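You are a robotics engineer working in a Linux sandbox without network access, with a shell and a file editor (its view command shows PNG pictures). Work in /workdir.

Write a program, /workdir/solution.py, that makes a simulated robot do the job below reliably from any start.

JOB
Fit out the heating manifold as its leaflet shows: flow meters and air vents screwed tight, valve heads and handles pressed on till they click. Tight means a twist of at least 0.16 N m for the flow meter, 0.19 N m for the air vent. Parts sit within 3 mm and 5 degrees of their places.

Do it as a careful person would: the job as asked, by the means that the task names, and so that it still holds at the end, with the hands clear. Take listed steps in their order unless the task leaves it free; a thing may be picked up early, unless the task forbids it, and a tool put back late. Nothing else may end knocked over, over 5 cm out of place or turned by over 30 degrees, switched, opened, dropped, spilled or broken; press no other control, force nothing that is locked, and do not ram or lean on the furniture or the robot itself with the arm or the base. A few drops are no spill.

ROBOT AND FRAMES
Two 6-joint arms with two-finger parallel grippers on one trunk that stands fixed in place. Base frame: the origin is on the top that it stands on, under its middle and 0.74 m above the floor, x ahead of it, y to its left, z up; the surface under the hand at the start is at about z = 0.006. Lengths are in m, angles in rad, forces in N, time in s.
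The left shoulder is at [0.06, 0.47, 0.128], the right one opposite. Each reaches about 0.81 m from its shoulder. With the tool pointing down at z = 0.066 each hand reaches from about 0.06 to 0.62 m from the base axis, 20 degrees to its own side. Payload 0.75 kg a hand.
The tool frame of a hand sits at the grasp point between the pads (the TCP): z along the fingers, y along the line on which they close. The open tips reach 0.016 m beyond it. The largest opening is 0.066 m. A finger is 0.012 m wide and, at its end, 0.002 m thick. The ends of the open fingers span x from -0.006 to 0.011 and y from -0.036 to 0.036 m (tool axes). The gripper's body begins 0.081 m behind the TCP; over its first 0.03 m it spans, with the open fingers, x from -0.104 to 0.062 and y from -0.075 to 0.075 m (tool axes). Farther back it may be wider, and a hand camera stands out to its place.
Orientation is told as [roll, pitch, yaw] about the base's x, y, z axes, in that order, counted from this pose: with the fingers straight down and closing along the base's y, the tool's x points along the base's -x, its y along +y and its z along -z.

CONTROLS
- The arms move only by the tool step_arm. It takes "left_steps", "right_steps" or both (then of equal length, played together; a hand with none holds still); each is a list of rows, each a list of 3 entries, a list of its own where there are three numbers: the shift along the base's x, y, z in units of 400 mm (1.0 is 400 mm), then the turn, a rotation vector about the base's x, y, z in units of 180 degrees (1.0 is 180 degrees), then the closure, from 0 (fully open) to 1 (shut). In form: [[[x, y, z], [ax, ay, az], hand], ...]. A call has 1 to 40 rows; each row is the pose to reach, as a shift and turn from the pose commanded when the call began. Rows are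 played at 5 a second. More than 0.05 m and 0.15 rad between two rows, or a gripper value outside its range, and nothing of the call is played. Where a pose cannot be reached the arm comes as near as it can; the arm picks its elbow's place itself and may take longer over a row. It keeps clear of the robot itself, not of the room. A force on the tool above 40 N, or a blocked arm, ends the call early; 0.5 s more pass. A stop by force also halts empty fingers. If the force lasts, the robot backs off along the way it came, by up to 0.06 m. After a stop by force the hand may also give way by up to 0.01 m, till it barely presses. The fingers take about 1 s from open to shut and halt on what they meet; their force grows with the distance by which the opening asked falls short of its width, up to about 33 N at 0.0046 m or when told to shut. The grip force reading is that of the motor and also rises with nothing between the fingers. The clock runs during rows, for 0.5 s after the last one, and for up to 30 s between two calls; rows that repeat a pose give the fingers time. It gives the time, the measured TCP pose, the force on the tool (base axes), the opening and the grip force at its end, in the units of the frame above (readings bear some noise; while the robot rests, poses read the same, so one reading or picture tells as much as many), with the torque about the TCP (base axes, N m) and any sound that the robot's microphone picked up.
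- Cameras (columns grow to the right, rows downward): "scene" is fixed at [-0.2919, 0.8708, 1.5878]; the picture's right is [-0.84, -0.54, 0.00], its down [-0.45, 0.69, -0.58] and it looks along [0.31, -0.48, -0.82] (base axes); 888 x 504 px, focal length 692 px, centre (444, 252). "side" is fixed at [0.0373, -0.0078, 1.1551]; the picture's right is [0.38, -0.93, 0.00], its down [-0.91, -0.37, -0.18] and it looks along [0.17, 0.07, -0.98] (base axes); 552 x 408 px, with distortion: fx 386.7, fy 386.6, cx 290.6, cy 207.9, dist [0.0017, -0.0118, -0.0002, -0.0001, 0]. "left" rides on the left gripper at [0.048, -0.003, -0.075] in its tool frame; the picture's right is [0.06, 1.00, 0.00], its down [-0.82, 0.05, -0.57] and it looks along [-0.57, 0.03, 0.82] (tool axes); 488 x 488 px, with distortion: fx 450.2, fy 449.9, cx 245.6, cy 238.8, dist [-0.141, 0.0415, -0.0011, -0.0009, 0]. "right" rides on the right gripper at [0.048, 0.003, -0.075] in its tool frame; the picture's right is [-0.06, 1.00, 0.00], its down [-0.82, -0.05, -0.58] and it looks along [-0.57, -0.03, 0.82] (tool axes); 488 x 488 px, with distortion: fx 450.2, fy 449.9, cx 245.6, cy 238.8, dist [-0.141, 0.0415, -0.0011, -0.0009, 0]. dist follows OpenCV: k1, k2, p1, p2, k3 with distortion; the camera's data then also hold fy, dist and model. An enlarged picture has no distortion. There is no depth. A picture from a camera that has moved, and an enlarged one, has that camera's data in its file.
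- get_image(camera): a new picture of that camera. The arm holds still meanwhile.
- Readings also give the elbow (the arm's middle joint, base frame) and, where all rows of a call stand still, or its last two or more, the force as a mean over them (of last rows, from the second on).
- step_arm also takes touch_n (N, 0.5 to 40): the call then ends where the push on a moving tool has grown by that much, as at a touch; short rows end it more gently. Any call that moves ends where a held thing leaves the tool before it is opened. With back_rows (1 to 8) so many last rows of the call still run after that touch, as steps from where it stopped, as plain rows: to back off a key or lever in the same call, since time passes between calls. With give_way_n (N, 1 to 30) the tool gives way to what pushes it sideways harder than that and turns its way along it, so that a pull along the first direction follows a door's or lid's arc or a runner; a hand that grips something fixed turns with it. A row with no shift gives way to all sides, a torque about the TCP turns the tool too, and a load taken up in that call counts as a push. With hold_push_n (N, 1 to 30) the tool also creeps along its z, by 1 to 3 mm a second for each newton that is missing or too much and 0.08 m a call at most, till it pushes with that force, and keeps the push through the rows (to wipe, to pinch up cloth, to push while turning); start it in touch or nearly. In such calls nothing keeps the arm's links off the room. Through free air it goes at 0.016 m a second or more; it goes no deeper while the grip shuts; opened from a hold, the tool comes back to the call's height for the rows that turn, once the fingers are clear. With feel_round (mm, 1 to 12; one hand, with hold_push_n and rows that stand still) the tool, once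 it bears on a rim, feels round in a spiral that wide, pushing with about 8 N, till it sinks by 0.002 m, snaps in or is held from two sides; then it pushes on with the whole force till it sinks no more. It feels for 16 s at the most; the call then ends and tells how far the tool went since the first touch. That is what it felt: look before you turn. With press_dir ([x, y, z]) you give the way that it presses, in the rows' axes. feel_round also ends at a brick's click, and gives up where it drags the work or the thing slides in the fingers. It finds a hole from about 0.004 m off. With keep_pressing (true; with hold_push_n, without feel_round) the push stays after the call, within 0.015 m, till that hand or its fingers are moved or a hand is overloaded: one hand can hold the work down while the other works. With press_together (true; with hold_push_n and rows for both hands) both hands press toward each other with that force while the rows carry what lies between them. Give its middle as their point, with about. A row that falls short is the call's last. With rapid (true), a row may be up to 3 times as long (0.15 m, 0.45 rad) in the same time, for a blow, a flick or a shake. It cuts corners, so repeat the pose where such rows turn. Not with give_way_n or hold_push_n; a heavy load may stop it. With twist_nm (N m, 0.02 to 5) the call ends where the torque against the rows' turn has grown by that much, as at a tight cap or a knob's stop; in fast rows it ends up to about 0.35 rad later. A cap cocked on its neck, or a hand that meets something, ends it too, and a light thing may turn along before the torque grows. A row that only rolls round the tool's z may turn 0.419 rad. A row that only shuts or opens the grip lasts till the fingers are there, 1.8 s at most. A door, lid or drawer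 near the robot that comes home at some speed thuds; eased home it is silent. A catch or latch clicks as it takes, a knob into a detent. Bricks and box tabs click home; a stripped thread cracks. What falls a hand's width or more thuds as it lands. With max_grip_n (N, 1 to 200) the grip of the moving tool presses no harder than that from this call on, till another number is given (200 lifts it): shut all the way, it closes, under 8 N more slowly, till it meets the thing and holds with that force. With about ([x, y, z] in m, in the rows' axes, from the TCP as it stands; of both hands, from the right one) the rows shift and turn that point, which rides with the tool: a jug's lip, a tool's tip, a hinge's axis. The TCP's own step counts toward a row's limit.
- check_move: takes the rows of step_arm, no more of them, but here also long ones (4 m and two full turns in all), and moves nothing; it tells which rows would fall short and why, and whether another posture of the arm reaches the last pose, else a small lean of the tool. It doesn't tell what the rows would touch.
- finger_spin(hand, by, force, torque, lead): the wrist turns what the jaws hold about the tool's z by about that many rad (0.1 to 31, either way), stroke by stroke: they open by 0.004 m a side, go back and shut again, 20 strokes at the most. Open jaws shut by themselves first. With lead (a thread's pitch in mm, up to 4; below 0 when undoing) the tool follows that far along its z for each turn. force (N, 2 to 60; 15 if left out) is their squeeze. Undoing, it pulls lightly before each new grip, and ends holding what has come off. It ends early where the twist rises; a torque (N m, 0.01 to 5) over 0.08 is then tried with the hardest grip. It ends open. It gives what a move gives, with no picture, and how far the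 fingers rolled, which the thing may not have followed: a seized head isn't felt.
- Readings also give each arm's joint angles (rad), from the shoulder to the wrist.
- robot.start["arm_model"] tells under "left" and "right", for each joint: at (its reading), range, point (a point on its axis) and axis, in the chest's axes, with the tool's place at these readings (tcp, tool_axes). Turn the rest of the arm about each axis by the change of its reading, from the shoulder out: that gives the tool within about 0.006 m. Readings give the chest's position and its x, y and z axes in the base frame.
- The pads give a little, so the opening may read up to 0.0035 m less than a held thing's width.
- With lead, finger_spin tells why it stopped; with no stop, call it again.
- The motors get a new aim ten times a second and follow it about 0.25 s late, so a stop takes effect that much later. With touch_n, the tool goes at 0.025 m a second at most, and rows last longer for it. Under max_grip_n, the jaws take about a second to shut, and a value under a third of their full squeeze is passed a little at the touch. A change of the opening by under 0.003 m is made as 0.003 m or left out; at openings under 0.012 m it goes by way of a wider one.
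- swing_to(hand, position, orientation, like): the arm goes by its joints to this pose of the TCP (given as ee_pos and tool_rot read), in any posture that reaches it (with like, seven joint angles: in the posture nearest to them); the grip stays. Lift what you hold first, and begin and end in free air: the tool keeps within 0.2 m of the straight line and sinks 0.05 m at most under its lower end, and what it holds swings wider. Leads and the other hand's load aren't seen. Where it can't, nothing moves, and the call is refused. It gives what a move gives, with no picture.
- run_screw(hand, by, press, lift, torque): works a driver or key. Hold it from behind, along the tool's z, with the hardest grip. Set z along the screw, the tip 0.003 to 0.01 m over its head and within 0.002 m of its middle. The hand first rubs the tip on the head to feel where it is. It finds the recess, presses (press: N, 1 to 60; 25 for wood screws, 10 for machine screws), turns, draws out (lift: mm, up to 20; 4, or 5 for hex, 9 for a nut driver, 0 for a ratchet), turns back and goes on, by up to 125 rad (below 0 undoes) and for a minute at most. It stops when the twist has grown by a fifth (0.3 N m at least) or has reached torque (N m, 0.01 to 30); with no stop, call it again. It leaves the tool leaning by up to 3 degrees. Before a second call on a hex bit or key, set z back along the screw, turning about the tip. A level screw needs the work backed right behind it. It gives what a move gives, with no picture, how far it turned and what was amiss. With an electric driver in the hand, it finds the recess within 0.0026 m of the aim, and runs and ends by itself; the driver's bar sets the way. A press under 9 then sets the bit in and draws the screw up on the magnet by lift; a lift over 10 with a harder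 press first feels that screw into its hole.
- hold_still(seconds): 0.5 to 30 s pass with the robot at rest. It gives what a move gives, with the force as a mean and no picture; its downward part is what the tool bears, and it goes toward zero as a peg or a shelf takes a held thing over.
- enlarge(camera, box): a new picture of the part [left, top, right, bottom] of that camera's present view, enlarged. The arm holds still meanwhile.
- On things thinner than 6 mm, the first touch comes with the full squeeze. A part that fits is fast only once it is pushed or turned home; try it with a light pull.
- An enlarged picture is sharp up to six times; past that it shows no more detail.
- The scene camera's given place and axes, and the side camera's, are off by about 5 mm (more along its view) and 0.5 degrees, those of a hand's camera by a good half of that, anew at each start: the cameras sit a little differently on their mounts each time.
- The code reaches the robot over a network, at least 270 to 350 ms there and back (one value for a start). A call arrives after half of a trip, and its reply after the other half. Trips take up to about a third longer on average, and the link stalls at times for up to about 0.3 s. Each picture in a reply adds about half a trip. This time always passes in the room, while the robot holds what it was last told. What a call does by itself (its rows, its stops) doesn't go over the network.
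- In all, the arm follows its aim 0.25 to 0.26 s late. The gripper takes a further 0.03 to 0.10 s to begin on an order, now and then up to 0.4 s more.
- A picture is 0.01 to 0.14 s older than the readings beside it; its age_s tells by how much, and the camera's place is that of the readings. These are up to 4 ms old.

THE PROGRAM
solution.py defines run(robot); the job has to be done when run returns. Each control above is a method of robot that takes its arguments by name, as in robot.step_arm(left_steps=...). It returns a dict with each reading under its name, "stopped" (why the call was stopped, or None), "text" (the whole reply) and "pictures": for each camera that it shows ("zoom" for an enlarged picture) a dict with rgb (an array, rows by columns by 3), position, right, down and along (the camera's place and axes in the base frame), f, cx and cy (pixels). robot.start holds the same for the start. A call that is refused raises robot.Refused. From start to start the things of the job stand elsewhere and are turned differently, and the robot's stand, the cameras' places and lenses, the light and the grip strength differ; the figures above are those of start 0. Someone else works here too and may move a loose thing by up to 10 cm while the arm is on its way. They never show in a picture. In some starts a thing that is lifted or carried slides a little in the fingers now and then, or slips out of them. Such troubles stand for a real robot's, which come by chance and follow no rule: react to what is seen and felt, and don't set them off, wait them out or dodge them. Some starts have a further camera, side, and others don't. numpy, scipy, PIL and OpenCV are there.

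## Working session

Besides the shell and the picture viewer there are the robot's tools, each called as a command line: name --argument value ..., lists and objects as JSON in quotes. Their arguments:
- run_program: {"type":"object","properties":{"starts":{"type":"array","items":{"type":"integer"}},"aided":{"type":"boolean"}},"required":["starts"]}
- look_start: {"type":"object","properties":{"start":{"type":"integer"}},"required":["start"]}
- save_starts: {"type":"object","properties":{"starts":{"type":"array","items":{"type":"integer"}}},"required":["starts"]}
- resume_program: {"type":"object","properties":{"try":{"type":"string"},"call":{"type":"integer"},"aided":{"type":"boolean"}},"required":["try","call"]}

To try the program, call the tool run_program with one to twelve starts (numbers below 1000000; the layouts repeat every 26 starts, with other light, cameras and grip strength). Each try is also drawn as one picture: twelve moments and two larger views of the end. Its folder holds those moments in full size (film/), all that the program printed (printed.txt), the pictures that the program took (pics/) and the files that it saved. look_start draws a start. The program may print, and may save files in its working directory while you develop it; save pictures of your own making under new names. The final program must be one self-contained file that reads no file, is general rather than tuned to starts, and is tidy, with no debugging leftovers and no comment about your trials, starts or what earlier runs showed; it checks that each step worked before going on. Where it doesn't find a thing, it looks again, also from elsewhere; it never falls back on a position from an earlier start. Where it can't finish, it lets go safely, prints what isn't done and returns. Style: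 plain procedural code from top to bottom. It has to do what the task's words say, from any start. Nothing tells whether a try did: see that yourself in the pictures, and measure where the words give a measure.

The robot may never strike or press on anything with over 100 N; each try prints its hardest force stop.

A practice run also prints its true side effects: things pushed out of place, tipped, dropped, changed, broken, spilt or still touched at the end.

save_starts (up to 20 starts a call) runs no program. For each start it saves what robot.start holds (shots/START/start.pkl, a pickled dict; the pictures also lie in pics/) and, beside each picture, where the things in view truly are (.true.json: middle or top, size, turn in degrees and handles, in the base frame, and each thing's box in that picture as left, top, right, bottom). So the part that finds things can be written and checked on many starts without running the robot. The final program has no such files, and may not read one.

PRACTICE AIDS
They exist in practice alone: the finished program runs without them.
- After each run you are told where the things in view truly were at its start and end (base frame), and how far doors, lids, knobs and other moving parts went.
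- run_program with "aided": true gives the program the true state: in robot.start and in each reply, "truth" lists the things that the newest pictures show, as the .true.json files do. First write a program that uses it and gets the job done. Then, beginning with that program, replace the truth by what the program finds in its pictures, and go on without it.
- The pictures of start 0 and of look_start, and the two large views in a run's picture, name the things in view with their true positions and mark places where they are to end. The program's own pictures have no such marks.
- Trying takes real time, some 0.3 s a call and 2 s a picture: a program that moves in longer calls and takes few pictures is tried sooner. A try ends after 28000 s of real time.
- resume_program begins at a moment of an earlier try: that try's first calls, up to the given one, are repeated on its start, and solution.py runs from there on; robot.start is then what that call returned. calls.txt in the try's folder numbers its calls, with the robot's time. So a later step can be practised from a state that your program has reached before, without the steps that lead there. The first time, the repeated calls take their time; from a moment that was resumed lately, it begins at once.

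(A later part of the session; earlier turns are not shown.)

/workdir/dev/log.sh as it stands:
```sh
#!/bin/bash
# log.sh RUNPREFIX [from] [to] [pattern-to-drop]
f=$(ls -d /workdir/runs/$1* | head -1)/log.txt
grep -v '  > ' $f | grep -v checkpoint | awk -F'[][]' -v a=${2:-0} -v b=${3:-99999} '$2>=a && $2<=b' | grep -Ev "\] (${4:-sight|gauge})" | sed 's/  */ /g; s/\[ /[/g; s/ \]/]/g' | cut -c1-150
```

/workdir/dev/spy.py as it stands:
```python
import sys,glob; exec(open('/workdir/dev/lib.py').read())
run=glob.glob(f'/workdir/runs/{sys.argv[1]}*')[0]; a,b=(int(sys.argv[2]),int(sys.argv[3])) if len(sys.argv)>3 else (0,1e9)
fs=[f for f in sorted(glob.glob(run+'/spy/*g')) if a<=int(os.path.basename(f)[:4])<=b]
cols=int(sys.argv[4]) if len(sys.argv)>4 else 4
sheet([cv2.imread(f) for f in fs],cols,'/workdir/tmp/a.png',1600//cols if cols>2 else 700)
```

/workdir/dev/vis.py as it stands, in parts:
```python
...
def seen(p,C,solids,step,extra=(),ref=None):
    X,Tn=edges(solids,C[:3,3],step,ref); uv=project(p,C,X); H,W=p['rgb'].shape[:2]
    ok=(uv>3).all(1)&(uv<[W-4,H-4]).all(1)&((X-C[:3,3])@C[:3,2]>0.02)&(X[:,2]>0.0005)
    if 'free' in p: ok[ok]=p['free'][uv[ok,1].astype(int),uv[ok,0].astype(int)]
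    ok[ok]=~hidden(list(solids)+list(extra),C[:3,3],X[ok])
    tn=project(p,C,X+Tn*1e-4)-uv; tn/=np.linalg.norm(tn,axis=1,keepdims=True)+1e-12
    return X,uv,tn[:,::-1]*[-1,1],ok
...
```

run_program --starts '[33,28,31,36]'

```text
start 33: the program ran to its end; ended at 305 s after 136 calls; force stops 0; side effects: mf vent1 is still touched; picture: runs/035_start33/film.png
truly, at the start (base frame, m): flow meter middle [0.482, -0.279, 0.013], turned -100.0 degrees; flow meter middle [0.172, -0.257, 0.013], turned -3.0 degrees; flow meter middle [0.181, -0.161, 0.013], turned -171.0 degrees; flow meter middle [0.271, -0.344, 0.013], turned -177.0 degrees; air vent middle [0.448, -0.355, 0.017], turned 84.0 degrees; air vent middle [0.352, -0.062, 0.029], turned -3.0 degrees; valve head middle [0.243, 0.241, 0.02], turned -42.0 degrees; valve head middle [0.136, 0.33, 0.02], turned 20.0 degrees; valve head middle [0.491, 0.274, 0.02], turned 127.0 degrees; valve head middle [0.185, 0.124, 0.02], turned 99.0 degrees; valve handle middle [0.289, 0.376, 0.008], turned 17.0 degrees; valve handle middle [0.358, 0.231, 0.008], turned -98.0 degrees; consumer unit cover middle [0.355, -0.53, 0.013], turned -90.0 degrees; manifold leaflet middle [0.616, 0.014, 0.133], turned -89.0 degrees; cable grommet middle [0.21, -0.58, 0.023], turned -90.0 degrees
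truly, at the end (base frame, m): flow meter middle [0.482, -0.279, 0.013], turned -100.0 degrees; flow meter middle [0.172, -0.257, 0.013], turned -3.0 degrees; flow meter middle [0.181, -0.161, 0.013], turned -171.0 degrees; flow meter middle [0.271, -0.344, 0.013], turned -177.0 degrees; air vent middle [0.448, -0.355, 0.017], turned 84.0 degrees; air vent middle [0.35, -0.066, 0.062], turned -70.0 degrees; valve head middle [0.243, 0.241, 0.02], turned -42.0 degrees; valve head middle [0.136, 0.33, 0.02], turned 20.0 degrees; valve head middle [0.491, 0.274, 0.02], turned 127.0 degrees; valve head middle [0.185, 0.124, 0.02], turned 99.0 degrees; valve handle middle [0.289, 0.376, 0.008], turned 17.0 degrees; valve handle middle [0.358, 0.231, 0.008], turned -98.0 degrees; manifold leaflet middle [0.616, 0.014, 0.133], turned -89.0 degrees; corner glue block middle [0.44, 0.885, 0.153], turned -81.0 degrees
Not done: a flow meter is missing.
Not done: a flow meter is missing.
Not done: a flow meter is missing.
Not done: a flow meter is missing.
Not done: a air vent is missing.
Not done: a air vent is missing.
Not done: a valve head is missing.
Not done: a valve head is missing.
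Not done: a valve head is missing.
Not done: a valve head is missing.
Not done: a red handle is missing.
Not done: a blue handle is missing.

start 28: the program ran to its end; ended at 2339 s after 1114 calls; force stops 0; side effects: none; picture: runs/035_start28/film.png
truly, at the start (base frame, m): flow meter middle [0.275, -0.261, 0.013], turned -49.0 degrees; flow meter middle [0.237, -0.022, 0.013], turned -60.0 degrees; flow meter middle [0.203, 0.129, 0.013], turned 5.0 degrees; flow meter middle [0.464, -0.047, 0.013], turned 62.0 degrees; air vent middle [0.174, -0.066, 0.017], turned 139.0 degrees; air vent middle [0.349, 0.067, 0.029], turned -143.0 degrees; valve head middle [0.357, 0.374, 0.02], turned 12.0 degrees; valve head middle [0.19, 0.275, 0.02], turned 77.0 degrees; valve head middle [0.58, 0.467, 0.02], turned 124.0 degrees; valve head middle [0.259, 0.484, 0.02], turned 47.0 degrees; valve handle middle [0.11, 0.161, 0.008], turned 34.0 degrees; valve handle middle [0.223, 0.38, 0.008], turned 163.0 degrees; cable grommet middle [0.21, -0.48, 0.023], turned -90.0 degrees; consumer unit cover middle [0.355, -0.43, 0.013], turned -90.0 degrees; cable grommet middle [0.21, -0.54, 0.023], turned -90.0 degrees; cable grommet middle [0.21, -0.6, 0.023], turned -90.0 degrees
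truly, at the end (base frame, m): flow meter middle [0.39, 0.07, 0.123], turned -95.0 degrees; flow meter middle [0.39, 0.17, 0.123], turned 81.0 degrees; flow meter middle [0.39, 0.12, 0.123], turned 87.0 degrees; flow meter middle [0.39, 0.02, 0.123], turned -75.0 degrees; air vent middle [0.39, -0.04, 0.132], turned -11.0 degrees; air vent middle [0.3, -0.04, 0.098], turned 3.0 degrees; valve head middle [0.3, 0.12, 0.107], turned -122.0 degrees; valve head middle [0.3, 0.17, 0.107], turned 67.0 degrees; valve head middle [0.3, 0.022, 0.108], turned -81.0 degrees; valve head middle [0.3, 0.07, 0.107], turned 110.0 degrees; valve handle middle [0.39, 0.23, 0.126], turned -90.0 degrees; valve handle middle [0.3, 0.23, 0.092], turned -90.0 degrees; cable grommet middle [0.21, -0.54, 0.023], turned -90.0 degrees; cable grommet middle [0.21, -0.6, 0.023], turned -90.0 degrees; cable grommet middle [0.21, -0.48, 0.023], turned -90.0 degrees; consumer unit cover middle [0.355, -0.43, 0.013], turned -90.0 degrees

start 31: the program ran to its end; ended at 2239 s after 1047 calls; force stops 0; side effects: none; picture: runs/035_start31/film.png
truly, at the start (base frame, m): flow meter middle [0.252, -0.163, 0.013], turned -167.0 degrees; flow meter middle [0.246, -0.05, 0.015], turned 157.0 degrees; flow meter middle [0.463, -0.019, 0.013], turned -106.0 degrees; flow meter middle [0.164, -0.203, 0.013], turned -58.0 degrees; air vent middle [0.342, -0.073, 0.029], turned -104.0 degrees; air vent middle [0.175, -0.043, 0.016], turned 68.0 degrees; valve head middle [0.381, 0.39, 0.02], turned -22.0 degrees; valve head middle [0.409, 0.258, 0.02], turned -89.0 degrees; valve head middle [0.344, 0.3, 0.02], turned -5.0 degrees; valve head middle [0.16, 0.095, 0.02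], turned 1.0 degrees; valve handle middle [0.085, 0.258, 0.008], turned 17.0 degrees; valve handle middle [0.259, 0.273, 0.008], turned -162.0 degrees; manifold leaflet middle [0.607, -0.009, 0.133], turned -87.0 degrees
truly, at the end (base frame, m): flow meter middle [0.39, -0.03, 0.129], turned -41.0 degrees; flow meter middle [0.39, -0.08, 0.123], turned 75.0 degrees; flow meter middle [0.441, -0.125, 0.013], turned -16.0 degrees; flow meter middle [0.168, -0.173, 0.013], turned 36.0 degrees; air vent middle [0.122, -0.288, 0.017], turned 164.0 degrees; air vent middle [0.175, -0.043, 0.016], turned 68.0 degrees; valve head middle [0.381, 0.39, 0.02], turned -22.0 degrees; valve head middle [0.409, 0.258, 0.02], turned -89.0 degrees; valve head middle [0.344, 0.3, 0.02], turned -5.0 degrees; valve head middle [0.16, 0.095, 0.02], turned 1.0 degrees; valve handle middle [0.085, 0.258, 0.008], turned 17.0 degrees; valve handle middle [0.259, 0.273, 0.008], turned -162.0 degrees; manifold leaflet middle [0.607, -0.009, 0.133], turned -87.0 degrees
Not done: a flow meter is loose.
Not done: a flow meter is missing.
Not done: a flow meter is missing.
Not done: a air vent is missing.
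Not done: a air vent is missing.
Not done: a valve head is missing.
Not done: a valve head is missing.
Not done: a valve head is missing.
Not done: a valve head is missing.
Not done: a red handle is missing.
Not done: a blue handle is missing.

start 36: the program ran to its end; ended at 2258 s after 1133 calls; force stops 1, the hardest at 40 N; side effects: none; picture: runs/035_start36/film.png
truly, at the start (base frame, m): flow meter middle [0.134, -0.083, 0.013], turned -102.0 degrees; flow meter middle [0.256, 0.079, 0.016], turned -148.0 degrees; flow meter middle [0.513, -0.174, 0.013], turned 171.0 degrees; flow meter middle [0.216, -0.073, 0.013], turned 68.0 degrees; air vent middle [0.47, 0.115, 0.016], turned 18.0 degrees; air vent middle [0.338, 0.078, 0.028], turned 165.0 degrees; valve head middle [0.255, 0.411, 0.02], turned 42.0 degrees; valve head middle [0.181, 0.212, 0.02], turned -7.0 degrees; valve head middle [0.155, 0.332, 0.02], turned -62.0 degrees; valve head middle [0.454, 0.248, 0.02], turned 136.0 degrees; valve handle middle [0.531, 0.608, 0.008], turned 64.0 degrees; valve handle middle [0.395, 0.433, 0.008], turned -79.0 degrees; cable grommet middle [0.21, -0.44, 0.023], turned -90.0 degrees; cable grommet middle [0.21, -0.5, 0.023], turned -90.0 degrees; cable grommet middle [0.21, -0.38, 0.023], turned -90.0 degrees; consumer unit cover middle [0.355, -0.33, 0.013], turned -90.0 degrees
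truly, at the end (base frame, m): flow meter middle [0.39, 0.17, 0.123], turned -67.0 degrees; flow meter middle [0.39, 0.12, 0.123], turned -134.0 degrees; flow meter middle [0.39, 0.22, 0.123], turned -154.0 degrees; flow meter middle [0.39, 0.27, 0.123], turned -164.0 degrees; air vent middle [0.3, 0.06, 0.098], turned -80.0 degrees; air vent middle [0.39, 0.06, 0.132], turned -160.0 degrees; valve head middle [0.3, 0.12, 0.107], turned -89.0 degrees; valve head middle [0.299, 0.27, 0.107], turned 63.0 degrees; valve head middle [0.299, 0.171, 0.107], turned -111.0 degrees; valve head middle [0.299, 0.22, 0.107], turned -116.0 degrees; valve handle middle [0.39, 0.33, 0.126], turned 90.0 degrees; valve handle middle [0.3, 0.33, 0.092], turned 90.0 degrees; cable grommet middle [0.21, -0.5, 0.023], turned -90.0 degrees; comb busbar middle [0.21, -0.621, 0.021], turned -90.0 degrees; cable grommet middle [0.21, -0.44, 0.023], turned -90.0 degrees; cable grommet middle [0.21, -0.38, 0.023], turned -90.0 degrees
```

```bash
cd /workdir; dev/log.sh 035_start33 0 9999 'sight|gauge|twist|found|later'; echo; dev/log.sh 035_start31 0 9999 'sight|gauge|twist|found|later' | head -150
```

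```text
[70] leaflet [0.178 0.018] 0.008
[123] pinch air vent [8. -57. 29.] right 2.19 [4. -57. 40.] [0. -1. 0. 0.12 0. -0.99] 0.033 0.04
[127] close 0.58 237 2.09 13.2 [-0.1 0.4 -0.8] [-0. -0.1 -0.4]
[132] at grasp [0.4 -1.4 -1.2]
[136] in hand 0.42 379 d [-1.9 0.2 5.3] [0.3 -3.9 -0.4] at [3.2 -60.9 58.7] [-56.8 3.7]
[136] no route right [1.0348 0.5208 1.3532 -0.1943 1.2026 -2.0931] [1.2296 0.2247 1.8312 0.1875 1.0436 1.5468]
[136] no route right [1.0348 0.5208 1.3532 -0.1943 1.2026 -2.0931] [1.2296 0.2247 1.8312 0.1875 1.0436 1.5468]
[136] no route right [1.0348 0.5208 1.3532 -0.1943 1.2026 -2.0931] [1.2296 0.2247 1.8312 0.1875 1.0436 1.5468]
[136] no route right [1.0348 0.5208 1.3532 -0.1943 1.2026 -2.0931] [1.1996 0.1628 1.4268 -0.5747 1.1855 -2.1578]
[136] no route right [1.0348 0.5208 1.3532 -0.1943 1.2026 -2.0931] [1.1996 0.1628 1.4268 -0.5747 1.1855 -2.1578]
[136] no route right [1.0348 0.5208 1.3532 -0.1943 1.2026 -2.0931] [-0.3 -0.45 1.6 0. 1.7 -0.3]
[136] no route right [1.0348 0.5208 1.3532 -0.1943 1.2026 -2.0931] [0.59 -0.2211 1.6674 -0. 1.3953 -2.8]
[136] no route right [1.0348 0.5208 1.3532 -0.1943 1.2026 -2.0931] [0.245 -0.2211 1.6674 0. 1.3953 -2.8]
[136] no route right [1.0348 0.5208 1.3532 -0.1943 1.2026 -2.0931] [0.4175 -0.2211 1.6674 -0. 1.3953 -2.8]
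[136] no route right [1.0348 0.5208 1.3532 -0.1943 1.2026 -2.0931] [0.7625 -0.2211 1.6674 -0. 1.3953 -2.8]
[136] no route right [1.0348 0.5208 1.3532 -0.1943 1.2026 -2.0931] [0.935 -0.2211 1.6674 0. 1.3953 -2.8]
[136] no route right [1.0348 0.5208 1.3532 -0.1943 1.2026 -2.0931] [1.28 -0.4939 1.803 -0. 1.9325 -0.]
[136] no route right [1.0348 0.5208 1.3532 -0.1943 1.2026 -2.0931] [0.59 -0.4939 1.803 0. 1.9325 0.]
[136] no route right [1.0348 0.5208 1.3532 -0.1943 1.2026 -2.0931] [0.245 -0.4939 1.803 0. 1.5325 -2.8]
[136] no route right [1.0348 0.5208 1.3532 -0.1943 1.2026 -2.0931] [0.4175 0.0712 1.4296 -0. 1.3408 -2.8]
[136] no route right [1.0348 0.5208 1.3532 -0.1943 1.2026 -2.0931] [0.245 0.0712 1.4296 0. 1.3408 -2.8]
[136] no route right [1.0348 0.5208 1.3532 -0.1943 1.2026 -2.0931] [-0.3 -0.45 1.6 0. 1.7 -0.3]
[136] no route right [1.0348 0.5208 1.3532 -0.1943 1.2026 -2.0931] [-0.3 -0.45 1.6 0. 1.7 -0.3]
[136] no route right [1.0348 0.5208 1.3532 -0.1943 1.2026 -2.0931] [-0.3 -0.45 1.6 0. 1.7 -0.3]
[136] no route right [1.0348 0.5208 1.3532 -0.1943 1.2026 -2.0931] [-0.3 -0.45 1.6 0. 1.7 -0.3]
[136] no route right [1.0348 0.5208 1.3532 -0.1943 1.2026 -2.0931] [-0.3 -0.45 1.6 0. 1.7 -0.3]
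[136] no route right [1.0348 0.5208 1.3532 -0.1943 1.2026 -2.0931] [-0.3 -0.45 1.6 0. 1.7 -0.3]
[136] no route right [1.0348 0.5208 1.3532 -0.1943 1.2026 -2.0931] [-0.3 -0.45 1.6 0. 1.7 -0.3]
[136] no route right [1.0348 0.5208 1.3532 -0.1943 1.2026 -2.0931] [-0.3 -0.45 1.6 0. 1.7 -0.3]
[136] no route right [1.0348 0.5208 1.3532 -0.1943 1.2026 -2.0931] [-0.3 -0.45 1.6 0. 1.7 -0.3]
[136] no route right [1.0348 0.5208 1.3532 -0.1943 1.2026 -2.0931] [-0.3 -0.45 1.6 0. 1.7 -0.3]
[136] no route right [1.0348 0.5208 1.3532 -0.1943 1.2026 -2.0931] [0.59 -0.2211 1.6674 -0. 1.3953 -2.8]
[136] no route right [1.0348 0.5208 1.3532 -0.1943 1.2026 -2.0931] [0.245 -0.2211 1.6674 0. 1.3953 -2.8]
[136] no route right [1.0348 0.5208 1.3532 -0.1943 1.2026 -2.0931] [0.4175 -0.2211 1.6674 -0. 1.3953 -2.8]
[136] no route right [1.0348 0.5208 1.3532 -0.1943 1.2026 -2.0931] [0.7625 -0.2211 1.6674 -0. 1.3953 -2.8]
[136] no route right [1.0348 0.5208 1.3532 -0.1943 1.2026 -2.0931] [0.935 -0.2211 1.6674 0. 1.3953 -2.8]
[136] no route right [1.0348 0.5208 1.3532 -0.1943 1.2026 -2.0931] [1.28 -0.4939 1.803 -0. 1.9325 -0.]
[136] no route right [1.0348 0.5208 1.3532 -0.1943 1.2026 -2.0931] [0.59 -0.4939 1.803 0. 1.9325 0.]
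[136] no route right [1.0348 0.5208 1.3532 -0.1943 1.2026 -2.0931] [0.245 -0.4939 1.803 0. 1.5325 -2.8]
[136] no route right [1.0348 0.5208 1.3532 -0.1943 1.2026 -2.0931] [0.4175 0.0712 1.4296 -0. 1.3408 -2.8]
[136] no route right [1.0348 0.5208 1.3532 -0.1943 1.2026 -2.0931] [0.245 0.0712 1.4296 0. 1.3408 -2.8]
[136] no route right [1.0348 0.5208 1.3532 -0.1943 1.2026 -2.0931] [-0.3 -0.45 1.6 0. 1.7 -0.3]
[136] no route right [1.0348 0.5208 1.3532 -0.1943 1.2026 -2.0931] [-0.3 -0.45 1.6 0. 1.7 -0.3]
[136] no route right [1.0348 0.5208 1.3532 -0.1943 1.2026 -2.0931] [-0.3 -0.45 1.6 0. 1.7 -0.3]
[136] no route right [1.0348 0.5208 1.3532 -0.1943 1.2026 -2.0931] [-0.3 -0.45 1.6 0. 1.7 -0.3]
[136] no route right [1.0348 0.5208 1.3532 -0.1943 1.2026 -2.0931] [-0.3 -0.45 1.6 0. 1.7 -0.3]
[136] no route right [1.0348 0.5208 1.3532 -0.1943 1.2026 -2.0931] [-0.3 -0.45 1.6 0. 1.7 -0.3]
[136] no route right [1.0348 0.5208 1.3532 -0.1943 1.2026 -2.0931] [-0.3 -0.45 1.6 0. 1.7 -0.3]
[136] no route right [1.0348 0.5208 1.3532 -0.1943 1.2026 -2.0931] [-0.3 -0.45 1.6 0. 1.7 -0.3]
[136] no route right [1.0348 0.5208 1.3532 -0.1943 1.2026 -2.0931] [-0.3 -0.45 1.6 0. 1.7 -0.3]
[136] no route right [1.0348 0.5208 1.3532 -0.1943 1.2026 -2.0931] [-0.3 -0.45 1.6 0. 1.7 -0.3]
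[136] no route right [1.0348 0.5208 1.3532 -0.1943 1.2026 -2.0931] [0.59 -0.2211 1.6674 -0. 1.3953 -2.8]
[136] no route right [1.0348 0.5208 1.3532 -0.1943 1.2026 -2.0931] [0.245 -0.2211 1.6674 0. 1.3953 -2.8]
[136] no route right [1.0348 0.5208 1.3532 -0.1943 1.2026 -2.0931] [0.4175 -0.2211 1.6674 -0. 1.3953 -2.8]
[136] no route right [1.0348 0.5208 1.3532 -0.1943 1.2026 -2.0931] [0.7625 -0.2211 1.6674 -0. 1.3953 -2.8]
[136] no route right [1.0348 0.5208 1.3532 -0.1943 1.2026 -2.0931] [0.935 -0.2211 1.6674 0. 1.3953 -2.8]
[136] no route right [1.0348 0.5208 1.3532 -0.1943 1.2026 -2.0931] [1.28 -0.4939 1.803 -0. 1.9325 -0.]
[136] no route right [1.0348 0.5208 1.3532 -0.1943 1.2026 -2.0931] [0.59 -0.4939 1.803 0. 1.9325 0.]
[136] no route right [1.0348 0.5208 1.3532 -0.1943 1.2026 -2.0931] [0.245 -0.4939 1.803 0. 1.5325 -2.8]
[136] no route right [1.0348 0.5208 1.3532 -0.1943 1.2026 -2.0931] [0.4175 0.0712 1.4296 -0. 1.3408 -2.8]
[136] no route right [1.0348 0.5208 1.3532 -0.1943 1.2026 -2.0931] [0.245 0.0712 1.4296 0. 1.3408 -2.8]
[136] no route right [1.0348 0.5208 1.3532 -0.1943 1.2026 -2.0931] [-0.3 -0.45 1.6 0. 1.7 -0.3]
[136] no route right [1.0348 0.5208 1.3532 -0.1943 1.2026 -2.0931] [-0.3 -0.45 1.6 0. 1.7 -0.3]
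[136] no route right [1.0348 0.5208 1.3532 -0.1943 1.2026 -2.0931] [-0.3 -0.45 1.6 0. 1.7 -0.3]
[136] no route right [1.0348 0.5208 1.3532 -0.1943 1.2026 -2.0931] [-0.3 -0.45 1.6 0. 1.7 -0.3]
[136] no route right [1.0348 0.5208 1.3532 -0.1943 1.2026 -2.0931] [-0.3 -0.45 1.6 0. 1.7 -0.3]
[136] no route right [1.0348 0.5208 1.3532 -0.1943 1.2026 -2.0931] [-0.3 -0.45 1.6 0. 1.7 -0.3]
[136] no route right [1.0348 0.5208 1.3532 -0.1943 1.2026 -2.0931] [-0.3 -0.45 1.6 0. 1.7 -0.3]
[136] no route right [1.0348 0.5208 1.3532 -0.1943 1.2026 -2.0931] [-0.3 -0.45 1.6 0. 1.7 -0.3]
[136] no route right [1.0348 0.5208 1.3532 -0.1943 1.2026 -2.0931] [-0.3 -0.45 1.6 0. 1.7 -0.3]
[136] no route right [1.0348 0.5208 1.3532 -0.1943 1.2026 -2.0931] [-0.3 -0.45 1.6 0. 1.7 -0.3]
[136] no route right [1.0348 0.5208 1.3532 -0.1943 1.2026 -2.0931] [1.2296 0.2247 1.8312 0.1875 1.0436 1.5468]
[136] no route right [1.0348 0.5208 1.3532 -0.1943 1.2026 -2.0931] [1.2296 0.2247 1.8312 0.1875 1.0436 1.5468]
[136] no route right [1.0348 0.5208 1.3532 -0.1943 1.2026 -2.0931] [1.2296 0.2247 1.8312 0.1875 1.0436 1.5468]
[136] no route right [1.0348 0.5208 1.3532 -0.1943 1.2026 -2.0931] [-0.3 -0.45 1.6 0. 1.7 -0.3]

[64] leaflet [0.168 -0.01] 0.048
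[67] pinch air vent [-3. -69. 29.] right 2.16 [-5. -67. 55.] [0. -1. 0. 0. 0. -1.] 0.046 0.06
[71] close 0.46 393 2.63 18.6 [-0.3 0. -0.3] [2.3 -0.6 0.7]
[74] at grasp [0.3 0.1 -2.3]
[78] in hand 0.38 650 d [-0.9 0.2 -2.1] [8.5 2.3 -3.4] at [-2.5 -77.1 82.1] [10.5 55.3]
[79] lay by [-220. -280. 16.] [0.5 0.87 0.] 5.82
[81] in hand 0.46 646 d [-0.3 -0.2 0.7] [0.3 0.1 0.] at [-218.4 -278.2 61.] [29. 49.4]
[85] laid [-0.7 -0.2 4.1]
[87] choose flow meter [-99. -45. 14.] [0.81 0.59 0.08] left 0.0266 [1.44 1. 0.002 0.012] pick 0.92 seat -9 total 1.63 11
[92] close 0.63 254 1.79 12.6 [0.5 -0.7 0.1] [0.1 -0.1 -0.9]
[95] at grasp [-1.2 0.6 -0.2]
[99] in hand 0.59 395 d [0.3 -0. -1.1] [-0. 4.2 -0.3] at [-114.8 -45.9 67.5] [45.4 34.]
[100] lay by [-150. 220. 13.] [1. -0. 0.] 5.91
[102] in hand 0.51 394 d [-0.2 0. 0.1] [0. 0.9 0.1] at [-152.6 218.9 58.5] [57.3 -0.3]
[106] laid [0.6 -1.1 1.]
[108] pinch flow meter [118. -14. 12.] right 2.0 [104. -24. 28.] [0. -1. 0. 0.12 0. -0.99] 0.057 0.066
[113] close 0.68 310 1.78 13.9 [-0.4 -0.6 0.8] [-0.6 0.2 -0.]
[119] at grasp [-0.8 0.5 -2.3]
[123] in hand 0.59 512 d [-0.1 -0.5 -0.8] [-0. 0. 0.3] at [135.7 -14.6 77.8] [-15.5 -55.2]
[274] pinch flow meter [-93. -158. 13.] right 2.8 [-104. -144. 23.] [-0.17 -0.98 0. 0.12 -0.02 -0.99] 0.048 0.06
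[279] close 0.59 288 1.48 14.6 [-0.3 0.2 -0.4] [-0. -0. -1.1]
[282] at grasp [0.5 -1. -0.3]
[286] in hand 0.56 409 d [0.4 0.9 0.3] [2.3 -1. -0.4] at [-92.8 -161. 69.5] [12.7 -55.8]
[287] lay by [-150. -130. 13.] [-0. -1. 0.] 5.81
[289] in hand 0.55 400 d [-0.1 0.3 -0.2] [-1. 0.4 -0.1] at [-146. -131.1 63.9] [0.4 -57.3]
[293] laid [0.7 1.5 0.9]
[605] choose flow meter [-149. 219. 13.] [1. -0. 0.] left 0.0266 [1.178 1. 0.003 0.008] pick 1.87 seat 1.77 total 3.64 65
[609] close 0.66 244 1.52 12.6 [-0.7 0.7 0.2] [0. 0.4 0.]
[612] at grasp [0.5 0.3 -0.7]
[616] in hand 0.55 391 d [0.8 -0.1 -1.9] [-0.1 0.7 -0.2] at [-150.8 219.8 72.2] [57.3 0.2]
[619] in hand 0.58 404 d [-2.2 0.1 2.9] [-0.1 -1. -0.1] at [40.5 -77. 171.1] [-0.8 -1.3]
[619] to seat [0.045 -0.075] 1.63 [0.74 0.93 0.82 1.2 1.29 1.49]
[622] in hand 0.56 404 d [-0.1 0. 0.] [-0. -0.1 -0.1] at [43.7 -74.4 156.] [-0.1 -0.5]
[631] above [-0.2 -0.6 8.9]
[633] touch [0. -0.3 5.2]
[635] in hand 0.58 383 d [-0.2 0. 0.4] [0. 1.4 0.1] at [44.7 -75.6 134.3] [0.3 1.6]
[637] felt [0.1 -0.4 -1.8]
[639] in hand 0.64 354 d [0.4 0. -0.] [-0.1 -3.2 -0.1] at [45. -75.5 127.6] [-0.5 -0.4]
[639] rests [0. -0.5 -1.4]
[646] on seat 0.71 303 [-0.1 -0.3 4.6] [0.2 -0.1 0.]
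[646] screw right 2.0 [0.87 0.57 1.04 -0. 1.53 -2.64]
[683] SEAT flow meter fast
[843] choose flow meter [-181. -198. 14.] [0.52 -0.86 -0.02] right 0.0266 [1.047 1. 0.004 0.008] pick 1.62 seat 1.66 total 3.28 47
[848] close 0.66 235 1.97 11.5 [0.6 0.5 0.5] [-0.4 -0.2 0.7]
[851] at grasp [0.5 -1.2 -0.3]
[854] lost ['thud']
[1016] choose flow meter [-149. -128. 13.] [-0. -1. 0.] right 0.0266 [1.178 1. 0.004 0.012] pick 1.66 seat 1.46 total 3.12 30
[1021] close 0.62 241 1.82 12.2 [-0.9 1.6 -0.2] [0.2 -0. 1.3]
[1024] at grasp [2. 0. 0.1]
[1028] in hand 0.5 413 d [-0.2 -0. 0.3] [0. -0.6 0.1] at [-153.7 -130. 68.3] [1.2 -57.3]
[1031] in hand 0.6 415 d [-0.3 0. 0.4] [-0. 0.1 -0.] at [42.1 -22.7 175.5] [-0.4 0.]
[1031] to seat [0.045 -0.025] 1.24 [0.64 0.39 1.82 1.62 0.85 1.01]
[1034] in hand 0.59 413 d [0. 0. 0.] [-0. -0. -0.1] at [44.3 -23.7 160.4] [-0.6 0.1]
[1042] above [0.5 -0.3 6.4]
[1043] touch [-0.1 0.8 1.3]
[1045] in hand 0.58 369 d [-0. -0.1 0.] [0.1 0.3 0.2] at [44.7 -23.9 129.9] [-0.5 -0.5]
[1045] rests [-0.3 1.1 0.9]
[1047] no route right [0.5665 0.3106 1.883 1.5606 0.914 1.0134] [0.9288 0.5609 0.9302 -0.001 1.4588 -1.3603]
[1047] SEAT flow meter loose
[1047] no route right [0.5665 0.3106 1.883 1.5606 0.914 1.0134] [0.9288 0.5609 0.9302 -0.001 1.4588 -1.3603]
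[1047] SEAT flow meter loose
[1047] no route right [0.5665 0.3106 1.883 1.5606 0.914 1.0134] [0.9288 0.5609 0.9302 -0.001 1.4588 -1.3603]
[1047] SEAT flow meter loose
[1047] no route right [0.5665 0.3106 1.883 1.5606 0.914 1.0134] [0.9288 0.5609 0.9302 -0.001 1.4588 -1.3603]
[1047] SEAT flow meter loose
[1047] no route right [0.5665 0.3106 1.883 1.5606 0.914 1.0134] [0.9288 0.5609 0.9302 -0.001 1.4588 -1.3603]
[1047] SEAT flow meter loose
[1047] no route right [0.5665 0.3106 1.883 1.5606 0.914 1.0134] [0.9288 0.5609 0.9302 -0.001 1.4588 -1.3603]
[1047] SEAT flow meter loose
[1047] no route right [0.5665 0.3106 1.883 1.5606 0.914 1.0134] [0.9288 0.5609 0.9302 -0.001 1.4588 -1.3603]
[1047] SEAT flow meter loose
[1047] no route right [0.5665 0.3106 1.883 1.5606 0.914 1.0134] [0.9288 0.5609 0.9302 -0.001 1.4588 -1.3603]
[1047] SEAT flow meter loose
[1047] no route right [0.5665 0.3106 1.883 1.5606 0.914 1.0134] [0.9288 0.5609 0.9302 -0.001 1.4588 -1.3603]
[1047] SEAT flow meter loose
[1047] no route right [0.5665 0.3106 1.883 1.5606 0.914 1.0134] [0.9288 0.5609 0.9302 -0.001 1.4588 -1.3603]
[1047] SEAT flow meter loose
[1047] no route right [0.5665 0.3106 1.883 1.5606 0.914 1.0134] [0.9288 0.5609 0.9302 -0.001 1.4588 -1.3603]
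[1047] SEAT flow meter loose
[1047] no route right [0.5665 0.3106 1.883 1.5606 0.914 1.0134] [0.9288 0.5609 0.9302 -0.001 1.4588 -1.3603]
[1047] SEAT flow meter loose
[1047] no route right [0.5665 0.3106 1.883 1.5606 0.914 1.0134] [0.9288 0.5609 0.9302 -0.001 1.4588 -1.3603]
[1047] SEAT flow meter loose
[1047] no route right [0.5665 0.3106 1.883 1.5606 0.914 1.0134] [0.9288 0.5609 0.9302 -0.001 1.4588 -1.3603]
[1047] SEAT flow meter loose
[1047] no route right [0.5665 0.3106 1.883 1.5606 0.914 1.0134] [0.9288 0.5609 0.9302 -0.001 1.4588 -1.3603]
[1047] SEAT flow meter loose
[1047] no route right [0.5665 0.3106 1.883 1.5606 0.914 1.0134] [0.9288 0.5609 0.9302 -0.001 1.4588 -1.3603]
[1047] SEAT flow meter loose
[1047] no route right [0.5665 0.3106 1.883 1.5606 0.914 1.0134] [0.9288 0.5609 0.9302 -0.001 1.4588 -1.3603]
[1047] SEAT flow meter loose
[1047] no route right [0.5665 0.3106 1.883 1.5606 0.914 1.0134] [0.9288 0.5609 0.9302 -0.001 1.4588 -1.3603]
[1047] SEAT flow meter loose
[1047] no route right [0.5665 0.3106 1.883 1.5606 0.914 1.0134] [0.9288 0.5609 0.9302 -0.001 1.4588 -1.3603]
[1047] SEAT flow meter loose
[1047] no route right [0.5665 0.3106 1.883 1.5606 0.914 1.0134] [0.9288 0.5609 0.9302 -0.001 1.4588 -1.3603]
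[1047] SEAT flow meter loose
[1047] no route right [0.5665 0.3106 1.883 1.5606 0.914 1.0134] [0.9288 0.5609 0.9302 -0.001 1.4588 -1.3603]
[1047] SEAT flow meter loose
[1047] no route right [0.5665 0.3106 1.883 1.5606 0.914 1.0134] [0.9288 0.5609 0.9302 -0.001 1.4588 -1.3603]
[1047] SEAT flow meter loose
[1047] no route right [0.5665 0.3106 1.883 1.5606 0.914 1.0134] [0.9288 0.5609 0.9302 -0.001 1.4588 -1.3603]
[1047] SEAT flow meter loose
[1047] no route right [0.5665 0.3106 1.883 1.5606 0.914 1.0134] [0.9288 0.5609 0.9302 -0.001 1.4588 -1.3603]
[1047] SEAT flow meter loose
[1047] no route right [0.5665 0.3106 1.883 1.5606 0.914 1.0134] [0.9288 0.5609 0.9302 -0.001 1.4588 -1.3603]
[1047] SEAT flow meter loose
[1047] no route right [0.5665 0.3106 1.883 1.5606 0.914 1.0134] [0.9288 0.5609 0.9302 -0.001 1.4588 -1.3603]
[1047] SEAT flow meter loose
[1047] no route right [0.5665 0.3106 1.883 1.5606 0.914 1.0134] [0.9288 0.5609 0.9302 -0.001 1.4588 -1.3603]
[1047] SEAT flow meter loose
[1047] no route right [0.5665 0.3106 1.883 1.5606 0.914 1.0134] [0.9288 0.5609 0.9302 -0.001 1.4588 -1.3603]
[1047] SEAT flow meter loose
[1047] no route right [0.5665 0.3106 1.883 1.5606 0.914 1.0134] [0.9288 0.5609 0.9302 -0.001 1.4588 -1.3603]
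[1047] SEAT flow meter loose
[1047] no route right [0.5665 0.3106 1.883 1.5606 0.914 1.0134] [0.9288 0.5609 0.9302 -0.001 1.4588 -1.3603]
[1047] SEAT flow meter loose
[1047] no route right [0.5665 0.3106 1.883 1.5606 0.914 1.0134] [-0.3 -0.45 1.6 0. 1.7 -0.3]
```

```bash
cd /workdir && cat > dev/log.sh <<'E'
#!/bin/bash
# log.sh RUNPREFIX [from] [to] [pattern-to-drop]
f=$(ls -d /workdir/runs/$1* | head -1)/log.txt
grep -v '  > ' $f | grep -v checkpoint | awk -F'[][]' -v a=${2:-0} -v b=${3:-99999} '$2>=a && $2<=b' | grep -Ev "\] (${4:-sight|gauge})" | sed 's/  */ /g; s/\[ /[/g; s/ \]/]/g' | cut -c1-150 | awk '{k=$1 $2 $3; if (seen[k]++<2) print}'
E
cat > dev/raw.sh <<'E'
#!/bin/bash
f=$(ls -d /workdir/runs/$1* | head -1)/log.txt
grep -v checkpoint $f | awk -F'[][]' -v a=${2:-0} -v b=${3:-99999} '$2>=a && $2<=b' | sed 's/  */ /g; s/\[ /[/g; s/ \]/]/g' | cut -c1-${4:-170} | awk '{k=$1 $2 $3; if (seen[k]++<2) print}'
E
chmod +x dev/raw.sh; dev/log.sh 035_start31 0 1047 'sight|gauge|twist|in hand|close|at grasp|above|touch|felt|rests|to seat|on seat|choose|pinch'; dev/raw.sh 035_start31 119 132
```

```text
[64] leaflet [0.168 -0.01] 0.048
[64] found air vent [-3. -69. 29.] [0.26 0.97 0.01] 2.66 0.51 71
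[64] found valve head [-1. 306. 21.] [-1. 0.08 0.02] 2.4 0.78 59
[64] found valve head [64. 263. 21.] [-0.01 1. 0.] 2.05 0.79 67
[64] found air vent [-169. -38. 17.] [-0.97 0.22 0.] 2.32 0.56 65
[64] found flow meter [-99. -45. 14.] [0.81 0.59 0.08] 1.89 0.58 37
[64] found flow meter [118. -14. 12.] [-0.27 -0.96 -0.02] 1.74 0.69 37
[64] found red handle [-260. 263. 8.] [0.26 -0.96 0.02] 2.56 0.63 17
[67] found blue handle [-86. 280. 7.] [-0.35 0.94 0.01] 2.64 0.62 12
[67] later air vent [-3. -69. 29.] 0
[67] later flow meter [-99. -45. 14.] 1.05
[67] later flow meter [118. -14. 12.] 0
[79] lay by [-220. -280. 16.] [0.5 0.87 0.] 5.82
[85] laid [-0.7 -0.2 4.1]
[87] later flow meter [-99. -45. 14.] 1.05
[87] later flow meter [118. -14. 12.] 0
[100] lay by [-150. 220. 13.] [1. -0. 0.] 5.91
[106] laid [0.6 -1.1 1.]
[108] later flow meter [118. -14. 12.] 0
[108] later flow meter [-93. -158. 13.] 0
[127] found air vent [99. -125. 22.] [-0.03 -0.94 -0.35] 0.94 0.47 5
[274] later flow meter [-93. -158. 13.] 0
[274] later air vent [99. -125. 22.] 1.29
[287] lay by [-150. -130. 13.] [-0. -1. 0.] 5.81
[293] laid [0.7 1.5 0.9]
[450] later air vent [99. -125. 22.] 1.29
[646] screw right 2.0 [0.87 0.57 1.04 -0. 1.53 -2.64]
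[683] SEAT flow meter fast
[702] found valve head [-181. 101. 22.] [1. 0.03 -0.03] 0.99 0.48 45
[854] lost ['thud']
[858] found flow meter [-177. -168. 12.] [0.58 -0.81 -0.01] 1.6 0.71 14
[1047] no route right [0.5665 0.3106 1.883 1.5606 0.914 1.0134] [0.9288 0.5609 0.9302 -0.001 1.4588 -1.3603]
[1047] SEAT flow meter loose
[1047] no route right [0.5665 0.3106 1.883 1.5606 0.914 1.0134] [0.9288 0.5609 0.9302 -0.001 1.4588 -1.3603]
[1047] SEAT flow meter loose
[119] > step_arm {'right_steps': 9, 'touch_n': 8} p=[102.5 -24.4 31.] F=[1.9, 3.9, 0.8] T=[-0.07, 0.04, -0.07] w=0.0661 ff=0.1 
[119] at grasp [-0.8 0.5 -2.3]
[120] > step_arm {'right_steps': 1, 'max_grip_n': 200} p=[101.8 -25. 30.9] F=[-3.5, -3.7, -0.3] T=[0.06, -0.07, -0.06] w=0.0551 ff=32.7 
[121] > step_arm {'right_steps': 12} p=[120. -24.9 94.4] F=[-7.1, -8.1, -2.7] T=[0.05, -0.09, -0.1] w=0.0551 ff=33.0 
[122] > hold_still {'seconds': 0.5} p=[120.2 -24.9 94.4] F=[-7.6, -7.8, -0.9] T=[0.03, -0.05, -0.07] w=0.0551 ff=33.2 
[123] > get_image {'camera': 'right'} {'taken': ''} pic 30
[123] in hand 0.59 512 d [-0.1 -0.5 -0.8] [-0. 0. 0.3] at [135.7 -14.6 77.8] [-15.5 -55.2]
[124] > step_arm {'right_steps': 14} p=[96.5 -22.1 250.8] F=[-6.1, -9.9, -5.8] T=[0.05, -0.05, -0.03] w=0.0551 ff=33.1 
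[125] > step_arm {'right_steps': 1} p=[95.7 -23.2 251.9] F=[-5.4, -9.3, -5.0] T=[0.06, -0.03, 0.0] w=0.0661 ff=0.0 {'heard': 'thud'} 
[126] > hold_still {'seconds': 0.5} p=[95.8 -23.2 252.1] F=[-5.3, -8.9, -4.7] T=[0.09, -0.07, 0.0] w=0.0661 ff=0.0 
[127] > get_image {'camera': 'right'} {'taken': ''} pic 31
[127] found air vent [99. -125. 22.] [-0.03 -0.94 -0.35] 0.94 0.47 5
[128] > step_arm {'right_steps': 3} p=[95.7 -22.3 251.5] F=[-4.8, -9.8, -4.4] T=[0.07, -0.08, 0.0] w=0.0661 ff=0.1 
[129] > hold_still {'seconds': 0.5} p=[95.9 -21.9 251.6] F=[-5.5, -9.4, -4.7] T=[0.05, -0.08, -0.04] w=0.0661 ff=0.1 
[130] > get_image {'camera': 'right'} {'taken': ''} pic 32
[131] > step_arm {'right_steps': 27} p=[-38.5 -540.5 358.] F=[3.2, -0.3, 4.4] T=[-0.08, -0.09, -0.03] w=0.0661 ff=0.1 
[132] > step_arm {'left_steps': 18} p=[156.3 153.5 190.3] F=[-9.2, 4.8, -3.5] T=[0.07, 0.0, 0.09] w=0.0364 ff=0.1 
```

```bash
cd /workdir && cat > dev/log.sh <<'E'
#!/bin/bash
# log.sh RUNPREFIX [from] [to] [pattern-to-drop]
f=$(ls -d /workdir/runs/$1* | head -1)/log.txt
grep -v '  > ' $f | grep -v checkpoint | awk -F'[][]' -v a=${2:-0} -v b=${3:-99999} '$2>=a && $2<=b' | grep -Ev "\] (${4:-sight|gauge})" | sed 's/  */ /g; s/\[ /[/g; s/ \]/]/g' | cut -c1-150 | awk '{k=$1 $2 $3; if (seen[k]++<1 || $2=="found") print}'
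E
dev/raw.sh 035_start33 127 136 | head -16; python3 dev/spy.py 035_start33 127 136 2; cat dev/lib.py
```

```text
[127] > get_image {'camera': 'right'} {'taken': ''} pic 41
[127] close 0.58 237 2.09 13.2 [-0.1 0.4 -0.8] [-0. -0.1 -0.4]
[128] > step_arm {'right_steps': 8, 'touch_n': 10} p=[1.3 -55.2 52.8] F=[-0.3, 1.7, 1.1] T=[-0.06, 0.02, -0.04] w=0.04 ff=0.0 
[129] > step_arm {'right_steps': 1} p=[3.6 -57.8 51.] F=[-1.3, -0.9, 0.8] T=[0.04, -0.07, -0.04] w=0.04 ff=0.0 
[130] > step_arm {'right_steps': 1} p=[3.4 -58.3 50.7] F=[-1.5, -3.0, 1.1] T=[0.08, -0.02, 0.06] w=0.04 ff=0.0 
[131] > step_arm {'right_steps': 1} p=[3.9 -57. 50.4] F=[-3.3, -5.7, 0.1] T=[0.08, -0.01, 0.07] w=0.04 ff=0.1 
[132] > step_arm {'right_steps': 7, 'touch_n': 8} p=[4.5 -55.4 40.1] F=[0.5, 0.5, 2.0] T=[-0.05, 0.07, 0.05] w=0.04 ff=0.0 
[132] at grasp [0.4 -1.4 -1.2]
[133] > step_arm {'right_steps': 1, 'max_grip_n': 200} p=[4.4 -55.6 39.7] F=[-0.1, -2.2, 2.7] T=[0.09, -0.01, 0.05] w=0.0312 ff=33.3 
[134] > step_arm {'right_steps': 12} p=[1.3 -60.5 74.7] F=[9.6, 11.2, -18.9] T=[0.32, -0.23, 0.2] w=0.0312 ff=33.0 
[135] > hold_still {'seconds': 0.5} p=[1.4 -60.4 75.7] F=[8.6, 11.5, -19.5] T=[0.31, -0.21, 0.23] w=0.0312 ff=33.4 
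[136] > get_image {'camera': 'right'} {'taken': ''} pic 42
[136] in hand 0.42 379 d [-1.9 0.2 5.3] [0.3 -3.9 -0.4] at [3.2 -60.9 58.7] [-56.8 3.7]
[136] no route right [1.0348 0.5208 1.3532 -0.1943 1.2026 -2.0931] [1.2296 0.2247 1.8312 0.1875 1.0436 1.5468]
[136] no route right [1.0348 0.5208 1.3532 -0.1943 1.2026 -2.0931] [1.2296 0.2247 1.8312 0.1875 1.0436 1.5468]
[136] later blue handle [13. 236. 8.] 1.34
import glob,pickle,sys,os,json,time
for _f in sorted(glob.glob('/workdir/src/[a-w]_*.py')): exec(compile(open(_f).read(),_f,'exec'))
np.set_printoptions(precision=4,suppress=True,linewidth=220)
def note(*a): print(*a)
def checkpoint(*a): pass
def load_view(f,keep_arms=False):
    hand,pic,opening,d=pickle.load(open(f,'rb')); pic['rgb']=cv2.imdecode(pic['rgb'],1)
    if keep_arms: d.pop('arms')
    vars(S).update(d); return hand_view(hand,pic,opening)
def load_pic(f):
    p=json.load(open(f[:-4]+'.json'))
    for k in ('position','right','down','along','dist'):
        if k in p: p[k]=np.array(p[k],float)
    p['rgb']=cv2.imread(f)[...,::-1].copy(); return p
def canvas(view,k=1):
    im=view.rgb[...,::-1].copy(); e=view.free&~(cv2.erode(view.free.astype('u1'),np.ones((3,3)))>0); im[e]=(255,0,255)
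    return cv2.resize(im,None,fx=k,fy=k,interpolation=cv2.INTER_CUBIC)
def draw(im,view,solids,col=(0,255,0),step=0.0015,blockers=()):
    k=im.shape[0]/view.rgb.shape[0]
    for u in seen_outline(view,solids,list(blockers),step)[1]:
        a,b=int(round((u[1]+.5)*k-.5)),int(round((u[0]+.5)*k-.5)); im[a:a+1+(k>2),b:b+1+(k>2)]=col
    return im
def sheet(ims,cols,out,h=None):
    h=h or ims[0].shape[0]; ims=[cv2.resize(i,(int(i.shape[1]*h/i.shape[0]),h),interpolation=cv2.INTER_AREA) if i.shape[0]!=h else i for i in ims]
    w=max(i.shape[1] for i in ims); ims=[np.pad(i,((0,0),(0,w-i.shape[1]),(0,0))) for i in ims]
    while len(ims)%cols: ims.append(np.zeros_like(ims[0]))
    cv2.imwrite(out,np.vstack([np.hstack(ims[i:i+cols]) for i in range(0,len(ims),cols)]))
def label(im,t): cv2.putText(im,str(t),(4,16),0,0.55,(0,0,0),3); cv2.putText(im,str(t),(4,16),0,0.55,(0,255,255),1); return im
def load_state(run,n=None):
    run=glob.glob(f'/workdir/runs/{run}*')[0]
    f=f'{run}/states/{n:04d}.pkl' if n is not None else sorted(glob.glob(run+'/states/*.pkl'))[-1]
    d,_=pickle.load(open(f,'rb')); vars(S).clear(); vars(S).update(d); S.views=[]; S.known_merits={}
    print(np.round(S.manifold[:2,3],3),np.round(turn_of(S.manifold),3),[np.round(invert(a.base)[:2,3],3) for a in S.arms.values()]); S.manifold[:3, 3] = np.mean([invert(S.arms[hand].base)[:3, 3] for hand in HANDS], 0)
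    for p in S.parts: p.failures=getattr(p,'failures',0)
    if not hasattr(S,'seats'): S.heard=[]; S.seats=[Record(kind=kind,pose=pose,state="empty") for kind in HOMES for pose in HOMES[kind]]
```

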